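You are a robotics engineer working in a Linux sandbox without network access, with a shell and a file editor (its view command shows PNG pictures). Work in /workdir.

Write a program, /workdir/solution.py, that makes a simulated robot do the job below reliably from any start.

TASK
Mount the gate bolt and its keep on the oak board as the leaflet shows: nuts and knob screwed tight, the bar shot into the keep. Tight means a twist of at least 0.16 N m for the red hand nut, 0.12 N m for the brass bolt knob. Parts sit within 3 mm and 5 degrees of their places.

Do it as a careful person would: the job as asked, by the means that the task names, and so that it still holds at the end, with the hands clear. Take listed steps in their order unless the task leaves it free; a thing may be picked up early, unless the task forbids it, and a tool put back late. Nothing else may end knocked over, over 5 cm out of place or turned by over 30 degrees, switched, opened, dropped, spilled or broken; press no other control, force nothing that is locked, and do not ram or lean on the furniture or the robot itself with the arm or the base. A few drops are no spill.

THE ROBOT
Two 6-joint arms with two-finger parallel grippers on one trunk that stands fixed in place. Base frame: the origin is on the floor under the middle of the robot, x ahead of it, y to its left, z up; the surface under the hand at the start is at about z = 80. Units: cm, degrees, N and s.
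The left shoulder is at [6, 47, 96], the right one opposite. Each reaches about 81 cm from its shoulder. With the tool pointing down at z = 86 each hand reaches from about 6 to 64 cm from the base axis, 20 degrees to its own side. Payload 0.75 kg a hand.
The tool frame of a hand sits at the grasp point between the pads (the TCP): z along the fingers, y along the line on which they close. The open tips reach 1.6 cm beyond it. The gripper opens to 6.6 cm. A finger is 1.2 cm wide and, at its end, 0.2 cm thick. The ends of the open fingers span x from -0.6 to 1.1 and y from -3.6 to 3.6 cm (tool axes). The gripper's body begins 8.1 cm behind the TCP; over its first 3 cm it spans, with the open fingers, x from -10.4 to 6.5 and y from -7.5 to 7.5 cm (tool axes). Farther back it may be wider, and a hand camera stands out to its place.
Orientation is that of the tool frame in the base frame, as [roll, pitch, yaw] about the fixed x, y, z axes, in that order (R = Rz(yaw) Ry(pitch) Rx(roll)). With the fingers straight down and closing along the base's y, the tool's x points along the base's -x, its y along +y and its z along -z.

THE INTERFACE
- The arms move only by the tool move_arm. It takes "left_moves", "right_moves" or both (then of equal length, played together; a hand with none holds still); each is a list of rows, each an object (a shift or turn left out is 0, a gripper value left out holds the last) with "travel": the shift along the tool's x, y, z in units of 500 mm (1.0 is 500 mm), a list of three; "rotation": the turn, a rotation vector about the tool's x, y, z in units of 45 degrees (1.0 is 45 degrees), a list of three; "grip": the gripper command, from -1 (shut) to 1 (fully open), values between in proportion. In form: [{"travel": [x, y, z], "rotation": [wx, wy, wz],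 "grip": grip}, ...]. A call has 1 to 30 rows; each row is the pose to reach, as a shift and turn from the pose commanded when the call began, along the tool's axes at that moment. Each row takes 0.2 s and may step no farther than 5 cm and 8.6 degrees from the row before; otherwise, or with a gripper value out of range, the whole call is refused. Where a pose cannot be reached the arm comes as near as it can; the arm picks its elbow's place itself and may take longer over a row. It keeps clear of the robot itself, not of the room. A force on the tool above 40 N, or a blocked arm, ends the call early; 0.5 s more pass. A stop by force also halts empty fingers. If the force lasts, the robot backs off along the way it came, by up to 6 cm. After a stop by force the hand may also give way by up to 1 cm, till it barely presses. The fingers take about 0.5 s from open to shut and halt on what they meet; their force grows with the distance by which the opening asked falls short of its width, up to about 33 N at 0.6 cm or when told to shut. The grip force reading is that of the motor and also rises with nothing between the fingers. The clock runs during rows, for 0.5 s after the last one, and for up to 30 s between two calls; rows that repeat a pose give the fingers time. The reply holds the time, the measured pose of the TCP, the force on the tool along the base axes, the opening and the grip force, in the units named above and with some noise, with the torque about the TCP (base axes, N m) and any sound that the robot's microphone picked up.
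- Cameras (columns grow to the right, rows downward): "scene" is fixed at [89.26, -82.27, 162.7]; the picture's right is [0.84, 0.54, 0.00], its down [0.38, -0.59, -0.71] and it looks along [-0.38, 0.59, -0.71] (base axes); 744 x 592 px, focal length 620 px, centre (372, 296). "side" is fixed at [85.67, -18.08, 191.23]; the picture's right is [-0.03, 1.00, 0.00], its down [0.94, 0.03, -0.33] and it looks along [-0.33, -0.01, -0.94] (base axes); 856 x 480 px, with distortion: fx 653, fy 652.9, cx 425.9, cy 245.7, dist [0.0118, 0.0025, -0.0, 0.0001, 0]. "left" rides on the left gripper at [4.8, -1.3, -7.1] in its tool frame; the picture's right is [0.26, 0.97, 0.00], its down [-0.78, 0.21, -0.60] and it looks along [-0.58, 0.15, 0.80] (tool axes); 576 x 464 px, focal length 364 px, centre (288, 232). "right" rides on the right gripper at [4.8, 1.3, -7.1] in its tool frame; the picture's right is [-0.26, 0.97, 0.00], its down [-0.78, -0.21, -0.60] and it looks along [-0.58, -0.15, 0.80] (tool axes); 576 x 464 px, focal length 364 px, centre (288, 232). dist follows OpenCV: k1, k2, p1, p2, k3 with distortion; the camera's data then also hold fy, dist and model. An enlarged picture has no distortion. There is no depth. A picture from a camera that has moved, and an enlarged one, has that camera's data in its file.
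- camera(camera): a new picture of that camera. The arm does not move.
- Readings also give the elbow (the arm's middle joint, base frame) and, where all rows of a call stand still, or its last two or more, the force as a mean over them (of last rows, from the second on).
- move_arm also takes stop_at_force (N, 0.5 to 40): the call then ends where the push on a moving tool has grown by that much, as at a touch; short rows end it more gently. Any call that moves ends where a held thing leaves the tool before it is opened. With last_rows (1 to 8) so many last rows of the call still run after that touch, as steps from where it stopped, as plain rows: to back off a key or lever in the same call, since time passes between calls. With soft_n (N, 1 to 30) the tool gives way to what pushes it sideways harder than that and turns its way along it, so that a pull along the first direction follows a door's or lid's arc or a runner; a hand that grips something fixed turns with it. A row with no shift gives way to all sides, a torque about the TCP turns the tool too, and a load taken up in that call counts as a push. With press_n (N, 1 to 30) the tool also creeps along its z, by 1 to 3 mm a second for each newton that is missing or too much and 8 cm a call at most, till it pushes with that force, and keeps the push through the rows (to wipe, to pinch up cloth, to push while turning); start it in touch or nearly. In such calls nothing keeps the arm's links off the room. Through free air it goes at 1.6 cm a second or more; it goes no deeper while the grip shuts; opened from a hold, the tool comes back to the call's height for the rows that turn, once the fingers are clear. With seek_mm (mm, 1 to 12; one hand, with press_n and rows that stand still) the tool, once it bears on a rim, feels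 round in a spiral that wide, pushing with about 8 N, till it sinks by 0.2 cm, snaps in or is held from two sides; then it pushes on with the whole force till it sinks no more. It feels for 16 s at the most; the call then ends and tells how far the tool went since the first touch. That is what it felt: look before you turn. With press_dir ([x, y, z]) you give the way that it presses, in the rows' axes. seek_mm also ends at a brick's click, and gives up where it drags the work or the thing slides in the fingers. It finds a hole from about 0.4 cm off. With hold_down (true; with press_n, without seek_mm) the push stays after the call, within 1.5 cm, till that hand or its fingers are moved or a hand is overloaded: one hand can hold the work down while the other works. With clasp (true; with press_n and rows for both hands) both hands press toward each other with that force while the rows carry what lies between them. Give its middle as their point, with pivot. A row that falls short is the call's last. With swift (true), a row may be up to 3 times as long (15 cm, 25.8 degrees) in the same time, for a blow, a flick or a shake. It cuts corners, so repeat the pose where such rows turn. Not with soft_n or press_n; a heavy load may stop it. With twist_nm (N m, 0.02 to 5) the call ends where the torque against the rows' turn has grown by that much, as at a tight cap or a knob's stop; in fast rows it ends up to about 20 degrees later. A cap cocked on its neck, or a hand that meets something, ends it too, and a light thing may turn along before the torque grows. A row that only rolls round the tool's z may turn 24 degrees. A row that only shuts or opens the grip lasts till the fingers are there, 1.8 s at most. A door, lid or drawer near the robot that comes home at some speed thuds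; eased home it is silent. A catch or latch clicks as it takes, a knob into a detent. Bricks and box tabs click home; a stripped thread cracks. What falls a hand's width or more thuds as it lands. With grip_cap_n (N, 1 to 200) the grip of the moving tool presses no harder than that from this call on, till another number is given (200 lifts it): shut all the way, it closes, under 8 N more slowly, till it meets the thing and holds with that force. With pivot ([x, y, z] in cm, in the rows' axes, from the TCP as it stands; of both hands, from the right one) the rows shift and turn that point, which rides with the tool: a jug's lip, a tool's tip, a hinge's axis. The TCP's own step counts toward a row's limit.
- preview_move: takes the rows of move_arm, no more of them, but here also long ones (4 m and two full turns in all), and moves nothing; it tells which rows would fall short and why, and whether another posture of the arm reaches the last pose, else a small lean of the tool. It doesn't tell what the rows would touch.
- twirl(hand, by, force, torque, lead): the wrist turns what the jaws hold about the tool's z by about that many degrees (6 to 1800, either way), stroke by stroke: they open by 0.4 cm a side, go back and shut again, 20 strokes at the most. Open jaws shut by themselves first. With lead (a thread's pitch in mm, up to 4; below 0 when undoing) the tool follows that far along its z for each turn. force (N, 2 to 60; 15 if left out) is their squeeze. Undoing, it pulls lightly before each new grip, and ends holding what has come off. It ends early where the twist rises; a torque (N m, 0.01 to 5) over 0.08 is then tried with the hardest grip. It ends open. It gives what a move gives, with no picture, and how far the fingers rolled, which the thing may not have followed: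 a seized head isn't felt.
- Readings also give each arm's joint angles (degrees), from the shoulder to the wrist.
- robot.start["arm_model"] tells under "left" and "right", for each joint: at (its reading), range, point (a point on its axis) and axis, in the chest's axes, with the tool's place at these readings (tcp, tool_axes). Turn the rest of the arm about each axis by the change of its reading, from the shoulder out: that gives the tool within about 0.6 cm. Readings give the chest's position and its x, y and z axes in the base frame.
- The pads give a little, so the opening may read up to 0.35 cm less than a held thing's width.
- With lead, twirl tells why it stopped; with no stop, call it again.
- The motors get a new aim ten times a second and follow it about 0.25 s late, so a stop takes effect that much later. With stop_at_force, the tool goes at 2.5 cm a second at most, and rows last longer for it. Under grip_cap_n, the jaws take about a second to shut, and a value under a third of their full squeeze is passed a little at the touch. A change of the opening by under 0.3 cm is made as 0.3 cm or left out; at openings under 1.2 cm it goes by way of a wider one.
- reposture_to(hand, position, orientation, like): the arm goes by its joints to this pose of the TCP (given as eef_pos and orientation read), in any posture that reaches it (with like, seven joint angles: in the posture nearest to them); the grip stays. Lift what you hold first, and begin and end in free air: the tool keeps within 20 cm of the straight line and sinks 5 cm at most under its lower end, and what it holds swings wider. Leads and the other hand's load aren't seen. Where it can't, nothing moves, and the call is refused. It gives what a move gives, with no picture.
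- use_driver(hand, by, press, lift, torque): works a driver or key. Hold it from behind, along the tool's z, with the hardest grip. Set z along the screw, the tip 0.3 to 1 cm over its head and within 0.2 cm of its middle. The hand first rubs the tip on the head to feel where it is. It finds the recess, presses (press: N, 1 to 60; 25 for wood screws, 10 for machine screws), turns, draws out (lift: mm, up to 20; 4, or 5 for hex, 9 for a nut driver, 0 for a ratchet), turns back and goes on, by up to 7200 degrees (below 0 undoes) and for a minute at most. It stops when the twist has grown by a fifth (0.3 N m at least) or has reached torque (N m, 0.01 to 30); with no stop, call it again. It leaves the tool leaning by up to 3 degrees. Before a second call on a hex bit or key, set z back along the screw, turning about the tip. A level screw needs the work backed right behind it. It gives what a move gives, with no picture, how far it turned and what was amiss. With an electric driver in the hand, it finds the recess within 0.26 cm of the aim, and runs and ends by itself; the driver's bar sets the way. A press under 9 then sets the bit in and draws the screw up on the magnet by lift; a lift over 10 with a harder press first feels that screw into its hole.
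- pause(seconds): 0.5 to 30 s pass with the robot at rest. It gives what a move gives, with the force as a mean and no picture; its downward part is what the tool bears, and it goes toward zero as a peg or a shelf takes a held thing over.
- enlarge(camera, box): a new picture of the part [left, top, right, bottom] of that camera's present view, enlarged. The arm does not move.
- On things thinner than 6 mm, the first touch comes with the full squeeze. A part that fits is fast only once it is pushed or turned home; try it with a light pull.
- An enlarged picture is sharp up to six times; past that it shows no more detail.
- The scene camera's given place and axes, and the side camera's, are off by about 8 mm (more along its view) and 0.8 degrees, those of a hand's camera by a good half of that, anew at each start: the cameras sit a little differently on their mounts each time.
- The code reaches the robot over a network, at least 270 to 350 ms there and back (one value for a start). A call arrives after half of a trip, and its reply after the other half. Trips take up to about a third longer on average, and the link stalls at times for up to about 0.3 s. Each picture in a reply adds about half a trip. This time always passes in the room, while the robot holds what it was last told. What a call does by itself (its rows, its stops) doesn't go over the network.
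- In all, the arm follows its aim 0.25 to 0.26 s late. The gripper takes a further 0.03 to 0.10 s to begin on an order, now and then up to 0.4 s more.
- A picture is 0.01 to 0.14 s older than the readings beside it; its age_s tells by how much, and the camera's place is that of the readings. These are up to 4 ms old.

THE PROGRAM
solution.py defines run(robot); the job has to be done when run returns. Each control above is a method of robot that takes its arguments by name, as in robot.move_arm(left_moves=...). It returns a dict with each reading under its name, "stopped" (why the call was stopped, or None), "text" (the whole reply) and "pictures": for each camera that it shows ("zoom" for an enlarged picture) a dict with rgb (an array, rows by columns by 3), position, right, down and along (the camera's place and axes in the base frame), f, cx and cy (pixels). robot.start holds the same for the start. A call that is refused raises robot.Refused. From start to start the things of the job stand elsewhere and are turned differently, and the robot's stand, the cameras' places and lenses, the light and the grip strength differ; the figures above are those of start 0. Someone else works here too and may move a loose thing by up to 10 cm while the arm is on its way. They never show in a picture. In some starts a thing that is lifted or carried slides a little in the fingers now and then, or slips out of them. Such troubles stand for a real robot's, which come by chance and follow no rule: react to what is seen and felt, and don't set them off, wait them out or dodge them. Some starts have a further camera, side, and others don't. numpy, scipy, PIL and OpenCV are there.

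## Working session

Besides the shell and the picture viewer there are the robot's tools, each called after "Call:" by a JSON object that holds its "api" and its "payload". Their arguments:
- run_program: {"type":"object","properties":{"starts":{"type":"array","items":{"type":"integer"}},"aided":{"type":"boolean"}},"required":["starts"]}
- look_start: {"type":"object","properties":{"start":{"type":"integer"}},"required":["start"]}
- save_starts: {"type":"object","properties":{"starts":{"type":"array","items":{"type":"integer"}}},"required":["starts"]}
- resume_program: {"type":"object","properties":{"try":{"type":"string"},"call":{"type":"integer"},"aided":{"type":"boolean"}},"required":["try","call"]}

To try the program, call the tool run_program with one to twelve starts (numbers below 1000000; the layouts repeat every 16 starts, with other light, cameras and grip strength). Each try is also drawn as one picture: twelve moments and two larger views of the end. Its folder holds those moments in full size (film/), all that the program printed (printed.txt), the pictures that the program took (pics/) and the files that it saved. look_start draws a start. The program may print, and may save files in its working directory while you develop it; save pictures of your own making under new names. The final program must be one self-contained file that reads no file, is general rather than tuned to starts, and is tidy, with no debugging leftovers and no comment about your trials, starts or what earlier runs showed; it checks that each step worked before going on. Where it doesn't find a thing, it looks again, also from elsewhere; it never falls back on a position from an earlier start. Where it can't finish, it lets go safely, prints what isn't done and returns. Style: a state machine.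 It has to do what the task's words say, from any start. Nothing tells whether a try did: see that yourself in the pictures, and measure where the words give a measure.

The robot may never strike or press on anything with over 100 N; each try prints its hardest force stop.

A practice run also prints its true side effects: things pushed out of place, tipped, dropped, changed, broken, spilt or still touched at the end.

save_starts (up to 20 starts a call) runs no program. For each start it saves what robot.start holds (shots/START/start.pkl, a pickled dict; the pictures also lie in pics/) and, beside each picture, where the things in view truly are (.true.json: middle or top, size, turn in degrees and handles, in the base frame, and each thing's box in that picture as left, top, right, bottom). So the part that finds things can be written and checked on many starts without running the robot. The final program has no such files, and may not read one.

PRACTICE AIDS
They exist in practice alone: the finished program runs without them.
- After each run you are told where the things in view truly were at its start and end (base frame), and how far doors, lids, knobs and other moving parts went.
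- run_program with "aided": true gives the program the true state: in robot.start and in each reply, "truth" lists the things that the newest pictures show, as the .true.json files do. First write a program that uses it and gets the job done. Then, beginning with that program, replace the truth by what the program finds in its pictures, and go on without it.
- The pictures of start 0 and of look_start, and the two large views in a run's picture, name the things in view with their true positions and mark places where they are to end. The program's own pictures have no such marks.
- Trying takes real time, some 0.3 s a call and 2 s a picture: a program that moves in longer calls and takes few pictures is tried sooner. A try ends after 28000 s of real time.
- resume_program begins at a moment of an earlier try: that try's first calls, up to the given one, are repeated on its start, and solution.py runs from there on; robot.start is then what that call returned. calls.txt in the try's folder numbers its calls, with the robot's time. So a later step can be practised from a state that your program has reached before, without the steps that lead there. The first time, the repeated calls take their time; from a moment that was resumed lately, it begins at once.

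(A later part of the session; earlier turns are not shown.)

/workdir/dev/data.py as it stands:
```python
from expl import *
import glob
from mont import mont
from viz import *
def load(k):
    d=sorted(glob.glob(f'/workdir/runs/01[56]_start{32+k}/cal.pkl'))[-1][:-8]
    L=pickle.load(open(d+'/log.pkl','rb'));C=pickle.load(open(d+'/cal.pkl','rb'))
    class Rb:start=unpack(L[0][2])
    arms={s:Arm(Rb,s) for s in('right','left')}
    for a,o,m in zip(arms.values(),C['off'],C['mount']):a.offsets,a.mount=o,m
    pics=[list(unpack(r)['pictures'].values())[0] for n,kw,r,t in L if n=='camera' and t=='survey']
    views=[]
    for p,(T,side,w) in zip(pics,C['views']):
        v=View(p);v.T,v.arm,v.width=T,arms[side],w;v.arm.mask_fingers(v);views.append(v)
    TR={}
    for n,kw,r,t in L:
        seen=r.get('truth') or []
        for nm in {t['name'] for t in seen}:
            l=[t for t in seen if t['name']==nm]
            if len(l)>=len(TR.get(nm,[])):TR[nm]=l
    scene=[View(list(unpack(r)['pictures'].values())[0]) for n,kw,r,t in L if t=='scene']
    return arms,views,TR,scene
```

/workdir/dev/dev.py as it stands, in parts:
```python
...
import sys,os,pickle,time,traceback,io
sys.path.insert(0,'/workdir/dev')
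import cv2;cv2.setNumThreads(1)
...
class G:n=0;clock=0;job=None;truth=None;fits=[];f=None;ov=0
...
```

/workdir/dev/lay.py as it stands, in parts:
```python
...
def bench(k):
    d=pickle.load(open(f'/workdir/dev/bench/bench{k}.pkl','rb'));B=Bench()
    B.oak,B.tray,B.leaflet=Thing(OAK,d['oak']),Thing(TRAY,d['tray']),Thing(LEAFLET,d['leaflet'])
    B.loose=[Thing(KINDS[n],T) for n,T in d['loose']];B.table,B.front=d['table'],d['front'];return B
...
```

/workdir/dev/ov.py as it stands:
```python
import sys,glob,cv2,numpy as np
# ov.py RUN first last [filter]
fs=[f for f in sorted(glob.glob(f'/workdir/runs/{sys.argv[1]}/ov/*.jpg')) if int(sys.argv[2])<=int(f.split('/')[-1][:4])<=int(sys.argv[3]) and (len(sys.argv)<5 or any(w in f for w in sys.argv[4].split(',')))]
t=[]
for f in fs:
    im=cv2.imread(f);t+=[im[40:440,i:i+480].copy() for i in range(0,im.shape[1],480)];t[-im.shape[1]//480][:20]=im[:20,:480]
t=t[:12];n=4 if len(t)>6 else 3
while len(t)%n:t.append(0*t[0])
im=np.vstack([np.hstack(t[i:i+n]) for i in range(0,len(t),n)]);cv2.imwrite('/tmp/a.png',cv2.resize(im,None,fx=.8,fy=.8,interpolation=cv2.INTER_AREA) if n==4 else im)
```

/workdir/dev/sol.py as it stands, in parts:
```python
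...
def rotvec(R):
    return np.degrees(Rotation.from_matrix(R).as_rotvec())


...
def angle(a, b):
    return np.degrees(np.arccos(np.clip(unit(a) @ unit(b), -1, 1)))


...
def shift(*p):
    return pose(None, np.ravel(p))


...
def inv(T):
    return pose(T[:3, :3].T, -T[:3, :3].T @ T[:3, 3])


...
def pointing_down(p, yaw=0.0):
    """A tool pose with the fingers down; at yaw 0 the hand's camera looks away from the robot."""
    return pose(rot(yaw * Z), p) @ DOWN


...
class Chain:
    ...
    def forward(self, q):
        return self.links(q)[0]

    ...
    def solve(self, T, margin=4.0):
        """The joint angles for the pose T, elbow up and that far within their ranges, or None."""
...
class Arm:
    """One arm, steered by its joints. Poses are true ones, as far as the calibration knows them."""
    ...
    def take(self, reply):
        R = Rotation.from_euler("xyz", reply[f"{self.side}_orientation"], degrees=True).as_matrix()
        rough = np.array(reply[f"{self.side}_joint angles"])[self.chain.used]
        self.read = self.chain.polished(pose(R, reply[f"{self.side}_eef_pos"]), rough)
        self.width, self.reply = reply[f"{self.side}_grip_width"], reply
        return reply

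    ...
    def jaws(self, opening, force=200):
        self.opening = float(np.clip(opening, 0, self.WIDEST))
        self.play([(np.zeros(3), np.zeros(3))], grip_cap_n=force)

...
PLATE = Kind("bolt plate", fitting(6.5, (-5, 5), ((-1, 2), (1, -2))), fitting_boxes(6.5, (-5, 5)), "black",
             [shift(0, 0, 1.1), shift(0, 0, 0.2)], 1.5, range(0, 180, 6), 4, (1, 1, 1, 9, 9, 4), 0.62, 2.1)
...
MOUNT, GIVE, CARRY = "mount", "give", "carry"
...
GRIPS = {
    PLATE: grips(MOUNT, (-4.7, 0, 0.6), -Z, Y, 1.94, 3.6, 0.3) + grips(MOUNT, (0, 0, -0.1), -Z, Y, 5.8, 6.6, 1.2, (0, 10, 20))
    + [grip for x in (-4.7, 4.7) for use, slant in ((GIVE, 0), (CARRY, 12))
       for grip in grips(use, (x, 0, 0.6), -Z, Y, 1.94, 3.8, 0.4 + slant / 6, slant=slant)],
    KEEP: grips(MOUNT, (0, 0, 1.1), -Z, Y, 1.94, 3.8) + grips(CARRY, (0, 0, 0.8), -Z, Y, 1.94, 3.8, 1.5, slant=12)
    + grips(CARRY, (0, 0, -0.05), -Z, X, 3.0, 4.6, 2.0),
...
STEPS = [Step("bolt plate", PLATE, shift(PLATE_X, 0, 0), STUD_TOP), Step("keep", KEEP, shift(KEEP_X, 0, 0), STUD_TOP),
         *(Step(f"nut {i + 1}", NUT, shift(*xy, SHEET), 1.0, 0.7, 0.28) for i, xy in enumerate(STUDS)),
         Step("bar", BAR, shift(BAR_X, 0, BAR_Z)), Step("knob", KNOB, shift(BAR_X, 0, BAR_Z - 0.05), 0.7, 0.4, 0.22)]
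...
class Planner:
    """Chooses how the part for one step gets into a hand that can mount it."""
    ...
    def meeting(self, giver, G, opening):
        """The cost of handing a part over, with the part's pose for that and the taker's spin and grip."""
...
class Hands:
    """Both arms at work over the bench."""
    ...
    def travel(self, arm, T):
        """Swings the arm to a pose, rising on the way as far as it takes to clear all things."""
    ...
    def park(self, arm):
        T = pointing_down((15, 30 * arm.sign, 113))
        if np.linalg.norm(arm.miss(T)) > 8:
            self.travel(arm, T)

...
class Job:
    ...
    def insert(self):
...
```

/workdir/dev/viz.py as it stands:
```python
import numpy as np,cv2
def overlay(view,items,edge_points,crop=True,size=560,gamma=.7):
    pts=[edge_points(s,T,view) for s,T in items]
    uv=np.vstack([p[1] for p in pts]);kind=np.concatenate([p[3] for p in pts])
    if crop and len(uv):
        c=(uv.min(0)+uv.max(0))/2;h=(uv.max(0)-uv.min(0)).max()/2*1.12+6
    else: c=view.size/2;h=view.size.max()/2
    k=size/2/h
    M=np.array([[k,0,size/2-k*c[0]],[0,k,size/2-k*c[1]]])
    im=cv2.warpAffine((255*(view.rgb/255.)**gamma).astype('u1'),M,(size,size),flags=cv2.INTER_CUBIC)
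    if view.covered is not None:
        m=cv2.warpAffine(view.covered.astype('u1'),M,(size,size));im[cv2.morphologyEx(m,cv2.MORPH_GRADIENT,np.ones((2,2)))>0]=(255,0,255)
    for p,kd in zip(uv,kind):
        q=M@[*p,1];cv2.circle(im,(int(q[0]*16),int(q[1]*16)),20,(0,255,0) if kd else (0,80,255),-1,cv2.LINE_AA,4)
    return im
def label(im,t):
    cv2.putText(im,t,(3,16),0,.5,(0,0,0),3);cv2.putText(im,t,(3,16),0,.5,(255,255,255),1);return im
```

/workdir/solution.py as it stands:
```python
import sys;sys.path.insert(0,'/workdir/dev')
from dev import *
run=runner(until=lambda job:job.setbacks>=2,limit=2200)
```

View /tmp/a.png

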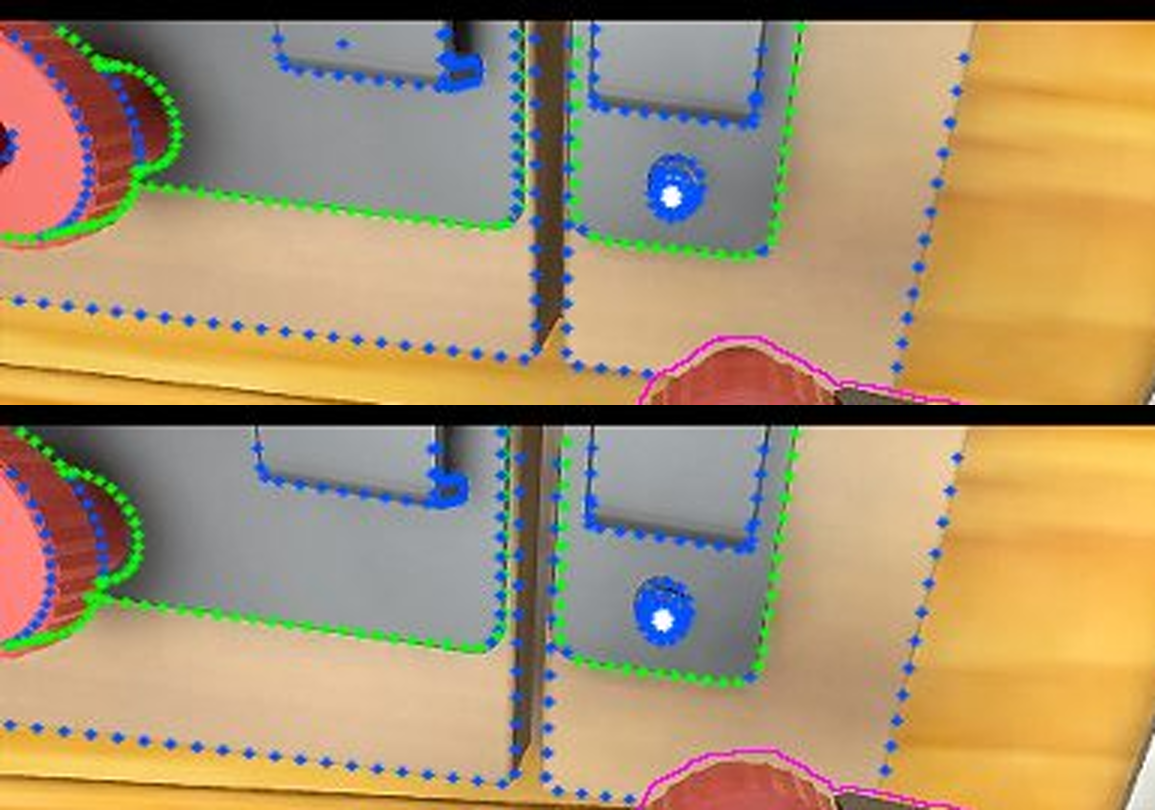

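```bash
cd /workdir; python - <<'E'
import json,glob
for s in (0,5):
  f=sorted(glob.glob(f'shots/{s}/pics/*scene.true.json'))[0]
  d=json.load(open(f))
  d=d if isinstance(d,list) else d.get('things',d)
  for t in d:
    if any(w in str(t.get('name')) for w in('keep','plate','oak','bar','knob')):print({k:v for k,v in t.items() if k!='box'})
E
cat dev/shapefit.py | head -40
```

```text
{'name': 'bolt plate', 'centre': [40.2, 26.5, 82.7], 'size': [13.0, 5.8, 2.0], 'yaw': -90.0, 'tilt': 0, 'foot_top_z': [81.7, 83.7]}
{'name': 'bolt keep', 'centre': [30.4, 26.0, 81.9], 'size': [3.0, 5.8, 2.0], 'yaw': 18.0, 'tilt': 0, 'foot_top_z': [80.9, 82.9]}
{'name': 'square steel bar', 'centre': [50.3, 22.1, 80.6], 'size': [17.0, 1.3, 1.3], 'yaw': -74.0, 'tilt': 0, 'foot_top_z': [80.0, 81.3]}
{'name': 'brass bolt knob', 'centre': [50.4, 9.4, 81.2], 'size': [2.5, 2.5, 4.8], 'yaw': 22.0, 'tilt': 90, 'foot_top_z': [79.8, 82.7]}
{'name': 'oak sample board', 'centre': [40.0, -15.0, 82.4], 'size': [21.0, 10.0, 4.8], 'yaw': -90.0, 'tilt': 0, 'foot_top_z': [80.0, 84.8]}
{'name': 'bolt plate', 'centre': [43.9, 12.3, 82.4], 'size': [13.0, 5.8, 2.0], 'yaw': 60.0, 'tilt': 14, 'foot_top_z': [80.0, 84.8]}
{'name': 'bolt keep', 'centre': [41.5, -11.0, 81.9], 'size': [3.0, 5.8, 2.0], 'yaw': 129.0, 'tilt': 0, 'foot_top_z': [80.9, 82.9]}
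{'name': 'square steel bar', 'centre': [28.3, 9.3, 81.6], 'size': [17.0, 1.3, 1.3], 'yaw': -71.0, 'tilt': 11, 'foot_top_z': [80.0, 83.3]}
{'name': 'brass bolt knob', 'centre': [27.5, -20.4, 81.2], 'size': [2.5, 2.5, 4.8], 'yaw': 170.0, 'tilt': 90, 'foot_top_z': [79.8, 82.7]}
{'name': 'oak sample board', 'centre': [40.0, -30.0, 82.4], 'size': [21.0, 10.0, 4.8], 'yaw': -90.0, 'tilt': 0, 'foot_top_z': [80.0, 84.8]}
from shape import *
from scipy.spatial import cKDTree
def refine(build,par,free,data,sigma,span=0.1,iters=6):
    """data: list of dict(views=[(view,arg)],T,prior)"""
    par=dict(par)
    for it in range(iters):
        Hs=np.zeros((len(free),)*2);gs=np.zeros(len(free));back=[];sh=[]
        for d in data:
            S=[(build(par,a),v) for v,a in d['views']]
            d['T'],share,_=fit(S,d['T'],sigma,(span*1.5,span),d.get('prior'));sh.append(share)
            T=d['T'];R=[]
            for (s,v),(_,arg) in zip(S,d['views']):
                P,uv,n,kind,w,dep=edge_points(s,T,v)
                sc=v.f/np.median(dep);px=max(3,span*sc)
                off,st=candidates(v,uv,n,kind,px);like=st*np.exp(-.5*(off/(.4*px))**2);k=like.argmax(1)
                o=off[np.arange(len(k)),k];w=w*like.max(1)/(0.4**2+(0.012*sc)**2)
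                Jp=np.stack([((v.project(apply(T@e,P))-uv)*n).sum(1)*1e3 for e in STEPS],1)
                Js=[]
                for f in free:
                    q=dict(par);q[f]+=1e-3
                    P2,uv2,n2,*_=edge_points(build(q,arg),T,v)
                    dist,j=cKDTree(np.c_[P2,n2*.2]).query(np.c_[P,n*.2])
                    Js.append(np.where(dist<0.01,((uv2[j]-uv)*n).sum(1)*1e3,0))
                R.append((Jp,np.array(Js).T,o,w))
            Jp,Js,o,w=(np.concatenate(a) for a in zip(*R))
            A=Jp.T@(Jp*w[:,None])+np.diag(1/np.array(sigma,float)**2);B=Jp.T@(Js*w[:,None]);a=Jp.T@(w*o)
            if d.get('prior') is not None:
                aw=inv(T)@d['prior'];a=a+np.r_[aw[:3,3],rotvec(aw[:3,:3])]/np.array(sigma,float)**2
            Ai=np.linalg.inv(A);Hs+=Js.T@(Js*w[:,None])-B.T@Ai@B;gs+=Js.T@(w*o)-B.T@Ai@a;back.append((Ai,B,a))
        dx=np.linalg.solve(Hs+np.eye(len(free))*100,gs)
        for f,x in zip(free,dx):par[f]+=x
        for d,(Ai,B,a) in zip(data,back):d['T']=nudged(d['T'],Ai@(a-B@dx))
        if it%3==2 or it==iters-1:print(it,np.round(sh,2),{f:round(float(par[f]),3) for f in free})
    return par
```

```bash
cd /workdir; ls shots | tr '\n' ' '; for s in $(ls shots); do python -c "
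import json,glob,sys
for f in glob.glob('shots/$s/pics/*right.json')+glob.glob('shots/$s/pics/*left.json'):
  d=json.load(open(f));print(d.get('f'),d.get('cx'),d.get('cy'),d.get('dist',''),end=' | ')
"; done; echo; cat runs/025_start32/pics/391_right.json | tr -d ' \n'; cat runs/025_start32/pics/392_zoom.json | tr -d ' \n'
```

```text
0 1 10 11 12 13 14 15 2 3 4 5 6 7 8 9 364.2 288.0 232.0  | 364.2 288.0 232.0  | 364.2 288.0 232.0  | 364.2 288.0 232.0  | 364.2 288.0 232.0  | 364.2 288.0 232.0  | 364.2 288.0 232.0  | 364.2 288.0 232.0  | 364.2 288.0 232.0  | 364.2 288.0 232.0  | 364.2 288.0 232.0  | 364.2 288.0 232.0  | 364.2 288.0 232.0  | 364.2 288.0 232.0  | 364.2 288.0 232.0  | 364.2 288.0 232.0  | 364.2 288.0 232.0  | 364.2 288.0 232.0  | 364.2 288.0 232.0  | 364.2 288.0 232.0  | 364.2 288.0 232.0  | 364.2 288.0 232.0  | 364.2 288.0 232.0  | 364.2 288.0 232.0  | 364.2 288.0 232.0  | 364.2 288.0 232.0  | 364.2 288.0 232.0  | 364.2 288.0 232.0  | 364.2 288.0 232.0  | 364.2 288.0 232.0  | 364.2 288.0 232.0  | 364.2 288.0 232.0  | 
{"position":[43.12,-13.56,95.13],"right":[0.2408,-0.9705,0.0021],"down":[-0.7864,-0.1938,0.5865],"along":[-0.5688,-0.1429,-0.81],"f":364.2,"cx":288.0,"cy":232.0,"age_s":0.048}{"position":[43.12,-13.56,95.13],"right":[0.2408,-0.9705,0.0021],"down":[-0.7864,-0.1939,0.5864],"along":[-0.5688,-0.1429,-0.81],"f":797.7,"cx":269.4,"cy":329.5,"age_s":0.046}
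```

```bash
cd /workdir/runs/025_start33; awk -F'[][ ]' '($2>=262 && $2<=270)' trace.txt | cut -c1-170;  awk '$1>=262 && $1<=270' moves.txt; echo; awk -F'[][ ]' '($2>=570 && $2<=592) || $2>=640' trace.txt | cut -c1-170; cd /workdir; python dev/ov.py 025_start33 655 690 oak,held
```

```text
[266 560s] settle 0.095 miss [-0.06 -0.07 -0.24  0.92 -0.91 -0.17]
[268 562s] sight_held share 0.81 d[0.03 0.39 0.12] [ 9.35 -1.24  0.12] w2.27 nominal [-0.32  0.06  4.04]
[268 562s] REFUSED row 1 steps farther than a row can; nothing moved
[268 562s] lower FAIL part-goal [ 0.16  0.18  1.1  -3.2   8.11  0.26] entry 1.0
[268 562s] PRINT nut 2, seat: a move of the right arm was refused: row 1 steps farther than a row can; nothing moved
[268 562s] ===== RECOVER nut 2 cpu 56
262 553.1 r rows5 p[33.03, -23.47, 89.8] F[0.6, -0.6, 2.9] M[0.0, 0.1, 0.01] w2.27 f22.3
263 554.8 r rows4 p[32.77, -23.7, 89.58] F[-3.8, -4.1, 0.2] M[0.19, -0.1, -0.01] w2.27 f22.6
264 556.4 r rows4 p[32.75, -23.7, 89.5] F[-4.2, -3.1, 0.7] M[0.04, 0.0, -0.04] w2.27 f22.2
265 558.0 r rows4 p[32.76, -23.87, 89.37] F[-5.5, -5.4, -1.0] M[0.21, -0.11, -0.03] w2.27 f21.6
266 559.7 r rows4 p[32.76, -23.84, 89.39] F[-2.7, -3.8, 1.1] M[0.03, 0.01, 0.0] w2.27 f21.9
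267 562.4 r rows9 p[33.16, -23.54, 88.89] F[3.5, 3.0, 8.4] M[-0.11, 0.16, -0.06] w2.27 f22.3
269 564.3 l rows1 p[15.18, 30.83, 113.22] F[-0.2, -0.4, 0.2] M[-0.01, -0.02, 0.02] w3.39 f0.0
270 566.0 l rows4 p[15.18, 30.83, 113.22] F[0.2, -0.4, 0.2] M[0.04, -0.01, 0.0] w3.39 f0.0

[573 1291s] PRINT nut 3: done
[573 1291s] ===== PLAN nut 3 cpu 136
[573 1291s] fetch right mount cost 3.9 thing [26.86 12.26 82.31] z[-0.  0.  1.] yaw89.6 spot None
[573 1291s] ===== PICK bar cpu 136
[574 1296s] travel right to [26.83  8.79 89.37] lean 20 miss [1.36 0.44 0.98] q [ 68.  40.  65.   8.  58. -25.]
[575 1296s] identify bar share 0.53 d[0.01 0.08 0.3 ] [-0.   -0.61  0.05]
[583 1308s] settle 0.393 miss [ 0.14  0.25  0.38 -0.95  0.43 -0.09]
[586 1313s] close_in miss [-0.01  0.27  0.61  0.05 -0.05  0.41] w1.26
[586 1313s] grasp share 0.53 d[-0.   -0.   -0.06] [ 0.    0.2  -0.03] w1.26
[588 1315s] sight_held share 0.72 d[ 0.18 -0.01 -0.09] [-0.03  0.29 -0.01] w1.26 nominal [-1.46 -0.01  1.49]
[588 1315s] ===== INSERT bar cpu 137
[590 1324s] travel right to [31.86 -6.13 87.68] lean 20 miss [-0.08 -0.03 -0.14] q [ 62.  43.  62. -12.  92. 150.]
[592 1324s] sight_oak share 0.38 d[-0.02  0.42  0.01] [-0.69  1.38 -0.23] [ 33.25 -25.87  83.34] z[-0.03  0.    1.  ] yaw-86.1
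[592 1324s] PRINT bar, insert: the oak board is not where it was
[592 1324s] ===== RECOVER bar cpu 137
[640 1413s] travel left to [ 26.  41. 110.] lean 0 miss [ 0.06 -0.08 -0.24] q [ 16. -28. 109.   1.  99.  76.]
[642 1417s] travel left to [ 15.  30. 113.] lean 0 miss [ 0.37 -0.07 -0.12] q [ 64. -30. 105.  -1. 105.  63.]
[642 1417s] measure_joints [251, 606] [array([ 0.  ,  0.51, -0.47,  0.82,  2.11, -1.82]), array([-0.  ,  0.06,  0.14,  2.35,  0.1 ,  0.37])]
[642 1417s] survey missed [] oak [ 33.48 -25.3   83.34] z[-0.02 -0.01  1.  ] yaw-85.9 
[642 1417s] ===== PLAN bar cpu 164
[642 1417s] fetch right mount cost 0.9 thing [32.25 -2.39 84.62] z[0.09 0.05 0.99] yaw25.8 spot None
[642 1417s] ===== PICK bar cpu 164
[643 1446s] travel right to [32.15 -2.44 91.97] lean 6 miss [0.81 0.01 0.94] q [59. 40. 59.  3. 88. 33.]
[644 1446s] identify bar share 0.78 d[ 1.48 -0.2  -3.44] [-0.11 -7.55  2.13]
[644 1446s] ===== PLAN bar cpu 164
[644 1446s] fetch right mount cost 0.7 thing [33.34 -2.09 81.05] z[-0.02 -0.01  1.  ] yaw28.0 spot None
[644 1446s] ===== PICK bar cpu 164
[645 1449s] travel right to [32.39 -2.58 88.32] lean 2 miss [0.18 0.22 0.66] q [60. 36. 71. -1. 72. 32.]
[646 1449s] identify bar share 0.84 d[-0.29  0.11  0.52] [-0.05  0.83 -0.11]
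[651 1457s] settle 0.064 miss [-0.07  0.01  0.28 -0.08  0.37  0.08]
[654 1462s] close_in miss [ 0.03  0.01  0.17  0.22 -0.27 -0.02] w1.26
[654 1462s] grasp share 0.77 d[ 0.21 -0.01 -0.24] [-0.03 -0.38  0.09] w1.26
[656 1464s] sight_held share 0.70 d[ 0.29 -0.05 -0.01] [-3.49  0.26  0.22] w1.26 nominal [-1.19 -0.05  1.13]
[656 1464s] ===== INSERT bar cpu 164
[657 1470s] travel right to [32.05 -6.29 88.24] lean 5 miss [-0.   -0.07 -0.17] q [ 59.  28.  84.  -3.  64. 146.]
[659 1470s] sight_oak share 0.54 d[ 0.53 -0.08 -0.15] [-0.28 -2.23  1.34] [ 33.44 -25.83  83.19] z[-0.02  0.02  1.  ] yaw-84.5
[660 1470s] sight_held share 0.81 d[-0.07  0.02  0.2 ] [-0.24 -1.3   0.04] w1.26 nominal [-1.13 -0.02  0.93]
[663 1474s] sight_oak share 0.60 d[-0.55  0.03  0.22] [-0.71  1.33 -0.54] [ 33.41 -25.28  83.39] z[-0.  0.  1.] yaw-85.1
[664 1474s] sight_held share 0.82 d[-0.04  0.    0.04] [ 0.09 -1.17 -0.09] w1.26 nominal [-1.09 -0.01  0.89]
[668 1483s] settle 0.062 miss [ 0.08 -0.28  0.01  1.6   0.61  0.03]
[671 1487s] sight_oak share 0.65 d[ 0.11 -0.    0.01] [-0.53 -0.15 -0.08] [ 33.42 -25.38  83.4 ] z[0.01 0.01 1.  ] yaw-85.2
[675 1494s] sight_oak share 0.57 d[ 0.3  -0.07 -0.12] [ 1.07 -1.02  0.03] [ 33.38 -25.69  83.29] z[-0.01  0.02  1.  ] yaw-85.1
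[679 1501s] sight_oak share 0.44 d[-0.39  0.07  0.15] [-0.32  1.96 -0.13] [ 33.41 -25.29  83.43] z[-0.   -0.01  1.  ] yaw-85.2
[683 1507s] sight_oak share 0.35 d[ 0.    0.   -0.01] [-0.33 -0.05 -0.38] [ 33.41 -25.29  83.43] z[-0.   -0.01  1.  ] yaw-85.2
[683 1507s] PRINT bar, insert: the oak board is not where it was
```

View /tmp/a.png

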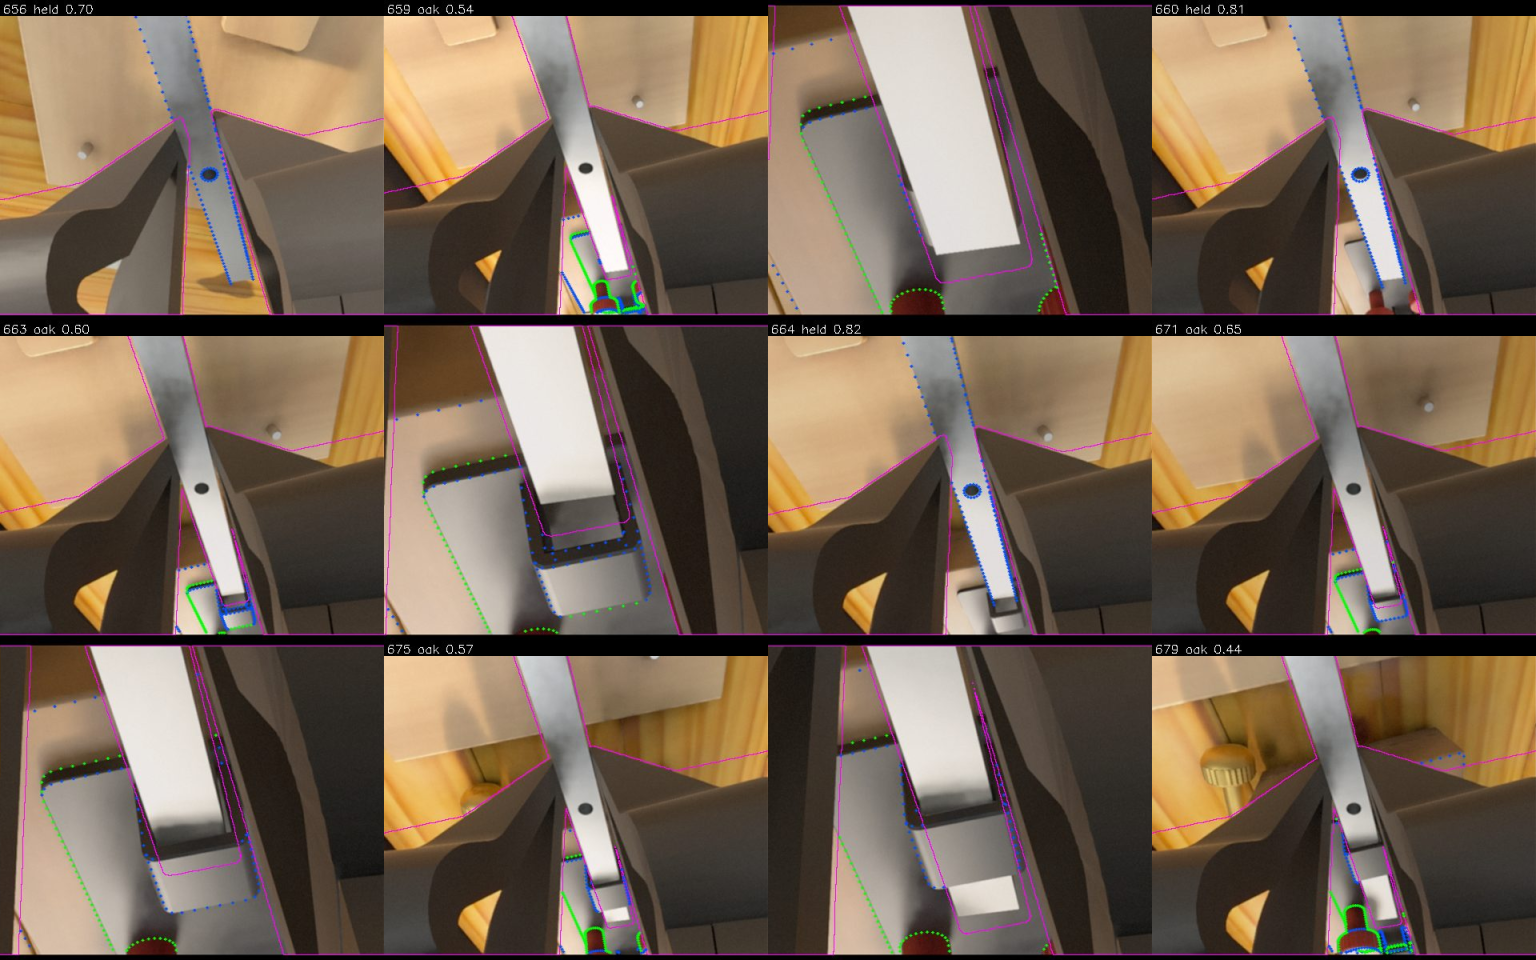

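```bash
cd /workdir/runs/025_start33; awk -F'[][ ]' '($2>=250 && $2<=262)' trace.txt | cut -c1-170; python - <<'E'
import numpy as np
np.set_printoptions(precision=2,suppress=True,linewidth=200)
d=np.loadtxt('lead.txt')
for r in d[(d[:,0]>=259)&(d[:,0]<=267)]:print(int(r[0]),'lead',r[4:10],'want',r[16:22],'miss',r[22:28],'q',r[34:40].round())
E
```

```text
[250 534s] settle 0.309 miss [-0.25  0.18  0.32  0.41  0.73 -0.26]
[251 535s] TEXT right hand out of reach, approached as far as the arm can: row 1 (row 1: the arm would meet the robot's body; short by 0.5 cm and 1.0 degrees)
[253 538s] close_in miss [-0.2   0.19 -0.43  0.39  0.63 -0.17] w2.27
[253 538s] grasp share 0.71 d[-0.02  0.08 -0.01] [ 1.6  0.  -0. ] w2.27
[255 540s] sight_held share 0.76 d[-0.02  0.11 -0.06] [ 0.99  0.71 -0.01] w2.27 nominal [0.06 0.03 4.19]
[255 540s] ===== SEAT nut 2 cpu 55
[256 546s] travel right to [ 29.79 -26.06  90.99] lean 3 miss [-0.69 -0.43 -0.94] q [  41.   -2.  121.    1.   58. -162.]
[258 546s] sight_oak share 0.58 d[-0.04  0.06 -0.13] [-1.26  0.41 -0.54] [ 34.39 -26.05  83.42] z[ 0.   -0.01  1.  ] yaw-89.6
[258 546s] sight_marks share 0.74 d[-0.01  0.01  0.  ] [-0.   -0.    0.38]
[260 550s] sight_held share 0.78 d[ 0.   -0.01  0.02] [-0.28 -0.35  0.01] w2.27 nominal [0.07 0.03 4.17]
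[261 550s] sight_marks share 0.00 d[ 0.04 -0.06  0.  ] [-0. -0. -0.]
259 lead [ 0.67  0.98  0.81 -0.03 -0.86  1.97] want [-1.42  6.01 -3.31  0.35 -0.9  -1.69] miss [ 0.24 -0.38  1.48 -1.09 -0.69  1.04] q [  39.    4.  116.    2.   58. -165.]
262 lead [ 0.79  0.99  1.53  0.32 -0.99  1.68] want [ 0.61  0.88  1.6  -1.49 -1.64  1.61] miss [-0.05 -0.18  1.44 -0.34 -0.72  0.23] q [  40.    5.  116.    1.   57. -164.]
263 lead [ 0.78  1.1   0.86  0.16 -0.56  1.92] want [ 0.    0.32  0.61 -0.44  0.45  0.32] miss [-0.    0.02  0.57 -0.41 -0.39  0.38] q [  40.    5.  116.    1.   57. -164.]
264 lead [ 0.8   1.14  0.81 -0.02 -0.57  2.14] want [ 0.    0.21  0.33 -0.41 -0.08  0.38] miss [ 0.02  0.05  0.38 -0.49 -0.15  0.44] q [  39.    5.  116.    1.   57. -164.]
265 lead [ 0.77  0.98  0.94  0.41 -0.92  1.95] want [ 0.    0.14  0.31 -0.47 -0.07  0.41] miss [-0.03 -0.14  0.42  0.07 -0.47  0.07] q [  40.    6.  116.    1.   58. -164.]
266 lead [ 0.71  1.14  0.82  0.46 -0.67  1.98] want [ 0.    0.05  0.21  0.   -0.21  0.16] miss [-0.06  0.09  0.2   0.04 -0.15  0.08] q [  40.    6.  116.    1.   58. -164.]
267 lead [ 0.72  0.91  2.13  0.25 -1.19  2.04] want [-0.12  0.1   2.3   0.2  -3.68 -0.11] miss [ 0.16 -0.18  1.46 -0.31 -0.64  0.31] q [  39.    6.  117.    1.   55. -164.]
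```

```bash
cd /workdir/runs; grep -h "TEXT\|STOP\|REFUSED" 02[2-5]*/trace.txt | sed 's/^\[[0-9]* [0-9]*s\] //' | sed 's/[0-9.]\+/N/g' | sort | uniq -c | sort -rn | head; grep "TEXT" 02[2-5]*/trace.txt | cut -c1-220 | head -20;  awk -F'[][ ]' '($2>=238 && $2<=250)' 025_start33/trace.txt | cut -c1-170; awk '$1>=244 && $1<=253' 025_start33/moves.txt; grep -l reposture ../dev/*.py */solution.py
```

```text
     12 STOP stopped in row N (right hand): the torque grew by the amount asked; the commanded pose is now the measured one
      6 STOP stopped in row N (right hand): the held thing left the tool; the commanded pose is now the measured one
      1 TEXT right hand out of reach, approached as far as the arm can: row N (row N: the arm would meet the robot's body; short by N cm and N degrees)
      1 REFUSED row N steps farther than a row can; nothing moved
025_start33/trace.txt:[251 535s] TEXT right hand out of reach, approached as far as the arm can: row 1 (row 1: the arm would meet the robot's body; short by 0.5 cm and 1.0 degrees)
[240 516s] PRINT nut 1: done
[240 516s] ===== PLAN nut 1 cpu 54
[240 516s] fetch right mount cost 0.0 thing [20.44 -3.81 79.53] z[0. 0. 1.] yaw-0.0 spot None
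[240 516s] ===== PICK nut 2 cpu 54
[241 521s] travel right to [20.5  -3.49 89.23] lean 0 miss [0.32 0.51 0.4 ] q [72. 25. 89. -1. 67. -8.]
[242 521s] identify nut share 0.80 d[-0.05 -0.04  0.67] [-0.96  0.   -0.  ]
[250 534s] settle 0.309 miss [-0.25  0.18  0.32  0.41  0.73 -0.26]
244 525.0 r rows5 p[19.98, -2.75, 85.89] F[-0.4, 0.7, 2.3] M[-0.17, 0.0, 0.02] w3.95 f0.1
246 527.4 r rows5 p[20.16, -2.49, 84.42] F[-0.7, -1.2, 4.2] M[-0.17, -0.04, -0.01] w3.95 f0.1
247 529.1 r rows4 p[20.16, -2.5, 84.38] F[-0.9, -0.5, 2.4] M[-0.25, 0.01, 0.05] w3.95 f0.1
248 530.8 r rows4 p[20.14, -2.51, 84.34] F[-0.5, -0.5, 3.4] M[-0.22, -0.01, 0.01] w3.95 f0.0
249 532.4 r rows4 p[20.14, -2.52, 84.31] F[-0.2, -1.6, 2.8] M[-0.16, -0.01, 0.02] w3.95 f0.0
250 534.0 r rows4 p[20.14, -2.51, 84.26] F[-0.2, -0.7, 2.0] M[-0.13, -0.03, 0.03] w3.95 f0.1
251 535.1 r rows5 p[20.14, -2.51, 84.24] F[-0.7, -0.8, 2.5] M[-0.18, -0.01, 0.01] w3.95 f0.0
252 536.8 r rows4 p[20.13, -2.52, 84.22] F[-0.3, -1.4, 0.5] M[-0.15, 0.0, -0.01] w3.95 f0.0
253 538.0 r rows1 p[20.1, -2.52, 84.21] F[-0.9, -1.5, 3.3] M[0.04, -0.09, 0.04] w2.27 f21.5
```

```bash
cd /workdir; cat > solution.py <<'E'
import sys;sys.path.insert(0,'/workdir/dev')
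from dev import *
import re
def run(robot):
    f=open('probe.txt','w')
    a=Arm(robot,'right')
    def prev(T):
        D=inv(a.chain.forward(a.aim))@T
        r=robot.preview_move(right_moves=[dict(travel=list(D[:3,3]/50),rotation=list(rotvec(D[:3,:3])/45))])
        return r
    r=prev(pointing_down((14,-3,84),0));print(r.keys(),r['text'])
    for z in (84,92):
      for y in (10,0,-10,-20,-30):
        for yaw in (0,45,90,135,180,-135,-90,-45):
            if z>84 and yaw not in(0,180):continue
            lo,hi=8,30;why=''
            for i in range(6):
                x=(lo+hi)/2;t=prev(pointing_down((x,y,z),yaw))['text']
                if 'short' in t or 'would' in t and 'meet' in t:lo=x;why=t
                else:hi=x
            f.write(f'{z} {y} {yaw} {hi:.1f} | {why[:200]!r}\n');f.flush()
    T=pointing_down((33,-10,100),0)
    e=Rotation.from_matrix(T[:3,:3]).as_euler('xyz',degrees=True)
    for k in range(2):
        r=robot.reposture_to(hand='right',position=list(T[:3,3]),orientation=list(e));a.take(r);print(r['clock'],a.chain.solve(T)-a.read,r['text'][:150])
    r=robot.move_arm(right_moves=[dict(travel=[0,0,0])]*3);a.take(r);print(r['clock'],a.chain.solve(T)-a.read)
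E
```

```text
(no output)
```

Call:
{"api": "run_program", "payload": {"starts": [33], "aided": true}}

```text
start 33: the program ran to its end; ended at 110 s after 304 calls; force stops 0; side effects: none; picture: runs/026_start33/film.png
truly, at the start (base frame, cm): bolt plate middle [36.4, 18.7, 82.7], turned -153.0 degrees; bolt keep middle [41.5, -8.7, 81.5], turned 2.0 degrees; square steel bar middle [27.0, 12.5, 82.3], turned -90.0 degrees; red hand nut middle [32.4, 4.6, 82.3], turned 17.0 degrees; red hand nut middle [20.4, -3.4, 81.4], turned 113.0 degrees; red hand nut middle [29.7, -4.8, 82.3], turned -20.0 degrees; brass bolt knob middle [27.0, -15.6, 81.2], turned -15.0 degrees; gate bolt parts board middle [32.0, 5.5, 80.9], turned -90.0 degrees; oak sample board middle [35.0, -25.0, 82.4], turned -90.0 degrees; twenty-two millimetre spanner middle [48.8, -13.9, 80.4], turned -88.0 degrees; blue padlock shackle middle [57.5, 12.5, 80.6], slid to 0.95 (shut 0.0, open 0.9); blue padlock middle [61.3, 14.2, 80.9], turned -65.0 degrees; blue padlock key middle [63.2, 15.1, 80.9], turned -65.0 degrees; twenty-four millimetre spanner middle [49.6, -41.5, 80.5], turned 91.0 degrees; small padlock shackle middle [64.6, -23.2, 85.2], slid to 0.8 (shut 0.0, open 0.8); small padlock middle [64.6, -23.2, 81.6], turned 145.0 degrees
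truly, at the end (base frame, cm): bolt plate middle [36.4, 18.7, 82.7], turned -153.0 degrees; bolt keep middle [41.5, -8.7, 81.5], turned 2.0 degrees; square steel bar middle [27.0, 12.5, 82.3], turned -90.0 degrees; red hand nut middle [32.4, 4.6, 82.3], turned 17.0 degrees; red hand nut middle [20.4, -3.4, 81.4], turned 113.0 degrees; red hand nut middle [29.7, -4.8, 82.3], turned -20.0 degrees; brass bolt knob middle [27.0, -15.6, 81.2], turned -15.0 degrees; gate bolt parts board middle [32.0, 5.5, 80.9], turned -90.0 degrees; oak sample board middle [35.0, -25.0, 82.4], turned -90.0 degrees; twenty-two millimetre spanner middle [48.8, -13.9, 80.4], turned -88.0 degrees; blue padlock shackle middle [57.5, 12.5, 80.6], slid to 0.95 (shut 0.0, open 0.9); blue padlock middle [61.3, 14.2, 80.9], turned -65.0 degrees; small padlock shackle middle [64.6, -23.2, 85.2], slid to 0.8 (shut 0.0, open 0.8); blue padlock key middle [63.2, 15.1, 80.9], turned -65.0 degrees; small padlock middle [64.6, -23.2, 81.6], turned 145.0 degrees; twenty-four millimetre spanner middle [49.6, -41.5, 80.5], turned 91.0 degrees
truly, parts that move: blue padlock shackle slides from 0 (shut) to 9 (open) mm: 9.5 at the start, 9.5 to 9.5 on the way, 9.5 at the end; small padlock shackle slides from 0 (shut) to 8 (open) mm: 8 at the start, 8 to 8 on the way, 8 at the end
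dict_keys(['stopped', 'text', 'right hand would fall short', 'truth', 'pictures']) right hand would fall short: row 1 (row 1: the arm would meet the robot's body; short by 1.1 cm and 0.0 degrees; no clear posture reaches the last pose from here)
107.6 [ 0.03 -0.16 -0.9   0.03 -0.17  0.33] clock: 107.6
left_eef_pos: [33.76, 10.2, 102.3]
left_orientation: [179.1, -0.7, 179.8]
left_ft_force: [-0.4, -0.7, 0.0]
left_moment: [0.04, -0.01, -0.
108.6 [-0.   -0.21 -0.83  0.05 -0.04  0.3 ] clock: 108.6
left_eef_pos: [33.76, 10.19, 102.3]
left_orientation: [179.1, -0.7, 179.8]
left_ft_force: [0.4, 0.1, -0.2]
left_moment: [0.03, 0.01, 0.01
110.0 [-0.01 -0.26 -0.76  0.05 -0.06  0.29]
```

```bash
cd /workdir; awk '{k=$1" "$2; if(k!=p)printf "\n%s: ",k; p=k; printf "%s→%s ",$3,$4}' runs/026_start33/probe.txt; echo; cut -d'|' -f2 runs/026_start33/probe.txt | sed 's/[0-9.]\+/N/g' | sort | uniq -c | cut -c1-230
```

```text
84 10: 0→18.7 45→20.7 90→21.1 135→20.4 180→18.0 -135→30.0 -90→21.1 -45→20.7 
84 0: 0→18.3 45→20.7 90→21.1 135→20.4 180→18.0 -135→30.0 -90→21.1 -45→20.7 
84 -10: 0→18.7 45→20.7 90→21.1 135→20.4 180→18.0 -135→30.0 -90→21.1 -45→20.7 
84 -20: 0→18.7 45→20.7 90→21.1 135→20.4 180→18.0 -135→30.0 -90→21.1 -45→20.7 
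84 -30: 0→18.7 45→21.1 90→21.4 135→20.4 180→18.0 -135→24.2 -90→21.4 -45→21.1 
92 10: 0→30.0 180→8.3 
92 0: 0→8.3 180→8.3 
92 -10: 0→8.3 180→8.3 
92 -20: 0→8.3 180→8.3 
92 -30: 0→8.3 180→8.3 
      8  "right hand would fall short: row N (row N: the arm would meet the robot's body; short by N cm and N degrees; no clear posture reaches the last pose from here)"
     10  "right hand would fall short: row N (row N: the arm would meet the robot's body; short by N cm and N degrees; no clear posture reaches the last pose from here; it does with the tool turned by [-N"
      5  "right hand would fall short: row N (row N: the arm would meet the robot's body; short by N cm and N degrees; no clear posture reaches the last pose from here; it does with the tool turned by [N"
     12  "right hand would fall short: row N (row N: the arm would meet the robot's body; short by N cm and N degrees; no clear posture reaches the last pose from here; it does with the tool turned by [N,"
      9  ''
      3  'right hand would fall short: row N (row N: joint N at its end (N is at the shoulder); short by N cm and N degrees; another posture of the arm reaches the last pose)'
      1  'right hand would fall short: row N (row N: joint N at its end (N is at the shoulder); short by N cm and N degrees; no clear posture reaches the last pose from here; it does with the tool turned by'
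      1  'right hand would fall short: row N (row N: the arm would meet the other arm; short by N cm and N degrees; no clear posture reaches the last pose from here; it does with the tool turned by [N, '
      1  'right hand would fall short: row N (row N: the arm would meet the other arm; short by N cm and N degrees; no clear posture reaches the last pose from here; it does with the tool turned by [N,'
```

```bash
cd /workdir; cat /tmp/p.py; python - <<'E'
import json,glob
for s in range(16):
  d=json.load(open(sorted(glob.glob(f'shots/{s}/pics/*scene.true.json'))[0]))
  d=d if isinstance(d,list) else d.get('things',d)
  print(s,' '.join(f"{t['name'].split()[-1]}({t['centre'][0]:.0f},{t['centre'][1]:.0f},t{t['tilt']})" for t in d if any(w in t['name'] for w in('keep','plate','steel bar','knob','nut','oak'))))
E
```

```text
import sys;sys.path.insert(0,'/workdir/dev')
from lay import *
import time
arms,v,T,s=load(0);arms=list(arms.values())
def desc(p):
    T=p.thing.T@p.T
    return f"{p.arm.side[0]}{angle(T[:3,2],-Z):.0f}{'' if p.grip.use==MOUNT else '*'}({p.cost:.0f})"
for k in map(int,sys.argv[1:]):
    B=bench(k);o=[];t0=time.time();ex=[]
    for t in B.loose:t.T=levelled(t.kind,t.T)
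    for st in STEPS[:int(__import__("os").environ.get("N",9))]:
        s=st.name[:4]+':';P=Planner(B,arms,st)
        for leg in range(4):
            p=P.fetch([t for t in B.loose if t.kind is st.kind])
            if p is None:s+='NONE';break
            s+=desc(p)
            if p.spot is None:break
            p.thing.T=p.spot;s+=f'>[{p.spot[0,3]:.0f},{p.spot[1,3]:.0f},{p.spot[2,3]-80:.1f}]'
        if p:
            B.loose.remove(p.thing)
            if st.torque:
                a=p.arm if p.grip.use==MOUNT else [x for x in arms if x is not p.arm][0];r=P.arc(a,GRIPS[st.kind][0]);s+=f' arc{r[0]-r[1]}'
        B.mounted[st.name]=Thing(st.kind,st.place);o.append(s)
    print(k,f'{time.time()-t0:.0f}s',' | '.join(o),flush=True)
0 plate(40,26,t0) keep(30,26,t0) bar(50,22,t0) nut(32,16,t0) nut(38,-2,t0) nut(44,12,t0) knob(50,9,t90) board(40,-15,t0)
1 plate(36,19,t0) keep(42,-9,t23) bar(27,12,t0) nut(32,5,t0) nut(20,-3,t0) nut(30,-5,t0) knob(27,-16,t90) board(35,-25,t0)
2 plate(53,29,t9) keep(42,7,t0) bar(35,32,t90) nut(48,17,t0) nut(41,40,t0) nut(31,13,t0) knob(31,5,t90) board(45,-10,t0)
3 plate(45,23,t11) keep(47,-11,t13) bar(32,12,t0) nut(42,3,t0) nut(60,-15,t0) nut(28,24,t0) knob(48,7,t90) board(40,-25,t0)
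4 plate(54,12,t6) keep(55,-19,t0) bar(30,9,t90) nut(45,-1,t0) nut(31,-8,t0) nut(54,-1,t0) knob(32,-13,t90) board(45,-30,t0)
5 plate(44,12,t14) keep(42,-11,t0) bar(28,9,t11) nut(42,-2,t0) nut(50,-12,t0) nut(49,-5,t0) knob(28,-20,t90) board(40,-30,t0)
6 plate(46,29,t14) keep(34,3,t0) bar(36,21,t0) nut(40,10,t0) nut(59,15,t0) nut(53,-1,t0) knob(55,9,t90) board(45,-15,t0)
7 plate(35,30,t0) keep(24,8,t0) bar(25,36,t90) nut(35,17,t0) nut(48,30,t0) nut(44,23,t0) knob(23,-2,t90) nut(52,-46,t0) nut(52,-54,t0) board(35,-10,t0)
8 plate(56,22,t9) keep(39,-17,t0) bar(39,14,t8) nut(53,10,t0) nut(53,-12,t0) nut(60,-23,t0) knob(36,-1,t90) board(50,-25,t0)
9 plate(44,27,t5) keep(27,-2,t15) bar(22,30,t101) nut(26,13,t0) nut(54,0,t0) nut(33,4,t0) knob(23,8,t94) board(35,-15,t0)
10 plate(36,31,t14) keep(50,3,t9) bar(27,22,t0) nut(38,12,t0) nut(54,15,t0) nut(23,26,t0) knob(44,9,t90) board(35,-15,t0)
11 plate(42,26,t11) keep(28,7,t14) bar(27,24,t90) nut(36,15,t0) nut(58,10,t0) nut(53,-3,t0) knob(49,9,t90) board(40,-20,t0)
12 plate(54,22,t6) keep(35,-5,t0) bar(54,3,t0) nut(41,22,t0) nut(32,30,t0) nut(39,27,t0) knob(32,18,t90) board(45,-10,t0)
13 plate(51,19,t15) keep(37,-7,t0) bar(36,23,t0) nut(43,6,t0) nut(43,-9,t0) nut(31,-2,t0) knob(34,4,t90) board(45,-25,t0)
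14 plate(48,22,t8) keep(58,-13,t10) bar(50,2,t0) nut(43,1,t0) nut(37,13,t0) nut(59,-2,t0) knob(32,-9,t94) board(45,-30,t0)
15 plate(42,28,t14) keep(33,3,t0) bar(30,31,t0) nut(40,13,t0) nut(60,11,t0) nut(44,5,t0) knob(48,20,t75) board(40,-15,t0)
```

```bash
cd /workdir; cat dev/lay.py | head -40; cat > solution.py <<'E'
import sys;sys.path.insert(0,'/workdir/dev')
from dev import *
from lay import bench
import re
def run(robot):
    G.f=open('trace.txt','w')
    B=bench(0);H=Hands(robot,B);arms=H.arms
    def prev(a,T,opening):
        D=inv(a.chain.forward(a.aim))@T
        r=robot.preview_move(**{a.side+'_moves':[dict(travel=list(D[:3,3]/50),rotation=list(rotvec(D[:3,:3])/45),grip=opening/3.3-1)]})
        return r['text'] if 'fall short' in r['text'] and 'row' in r['text'] else ''
    a=arms[0];H.park(arms[1])
    for op in (6.6,2.0):
      a.jaws(op)
      o=[]
      for z in (82,84,86,87,88,89,90,91):
        lo,hi=8,30
        for i in range(7):
            x=(lo+hi)/2
            if prev(a,pointing_down((x,-10,z),90),op):lo=x
            else:hi=x
        o.append(f'{z}:{hi:.1f}')
      print(op,o)
    for st,gi in ((STEPS[6],1),(STEPS[6],0),(STEPS[5],1),(STEPS[2],1),(STEPS[0],1)):
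        giver,taker=arms[gi],arms[1-gi]
        P=Planner(B,arms,st)
        c,g=min(((P.meeting(giver,g.T,g.opening)[0]+g.cost,g) for g in GRIPS[st.kind] if g.use==GIVE and abs(g.T[2,2])<.75 or g.use==GIVE and st.kind is PLATE),key=lambda f:f[0])
        place,take=P.meeting(giver,g.T,g.opening)[1]
        for x in arms:H.park(x)
        giver.jaws(g.width);H.travel(giver,place@g.T)
        T=giver.T@inv(g.T)@take.T
        taker.jaws(take.grip.opening);H.travel(taker,T@shift(0,0,-6))
        lo,hi=-6,4;why=''
        for i in range(6):
            d=(lo+hi)/2;t=prev(taker,T@shift(0,0,d),take.grip.opening)
            if t:hi=d;why=t
            else:lo=d
        print(st.name,giver.side,f'cost {c:.1f} free to {lo:.1f} angle {angle(giver.T[:3,2],T[:3,2]):.0f}',why[30:110])
E
```

```text
import sys;sys.path.insert(0,'/workdir/dev')
from data import *
import sol
KINDS={k.name:k for k in (PLATE,KEEP,NUT,BAR,KNOB)}
def bench(k):
    d=pickle.load(open(f'/workdir/dev/bench/bench{k}.pkl','rb'));B=Bench()
    B.oak,B.tray,B.leaflet=Thing(OAK,d['oak']),Thing(TRAY,d['tray']),Thing(LEAFLET,d['leaflet'])
    B.loose=[Thing(KINDS[n],T) for n,T in d['loose']];B.table,B.front=d['table'],d['front'];return B
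def draw(B,s=4,extra=()):
    im=np.full((56*s,104*s,3),90,'u1')
    im[cv2.resize(B.table.astype('u1').T[::-1,::-1].copy(),(104*s,56*s),interpolation=0)>0]=(200,140,70)
    px=lambda P:np.c_[(54-P[:,1])*s,(70-P[:,0])*s]
    col={OAK:(160,120,80),TRAY:(230,200,160),LEAFLET:(255,255,255),PLATE:(0,0,0),KEEP:(30,30,30),NUT:(255,0,0),BAR:(150,170,200),KNOB:(255,255,0)}
    for t in list(B.things())+list(extra):
        for b in t.boxes:
            h=cv2.convexHull((16*px(corners([b]))).astype('i4'));cv2.fillConvexPoly(im,h,col[t.kind],cv2.LINE_AA,4);cv2.polylines(im,[h],True,(60,60,60),1,cv2.LINE_AA,4)
    for sg in(1,-1):cv2.circle(im,(int((54-47*sg)*s),int((70-6)*s)),int(59*s),(0,255,0),1)
    return im
if __name__=='__main__':
    mont([label(draw(bench(k)),str(k)) for k in range(16)],'/tmp/a.png',4,1)
```

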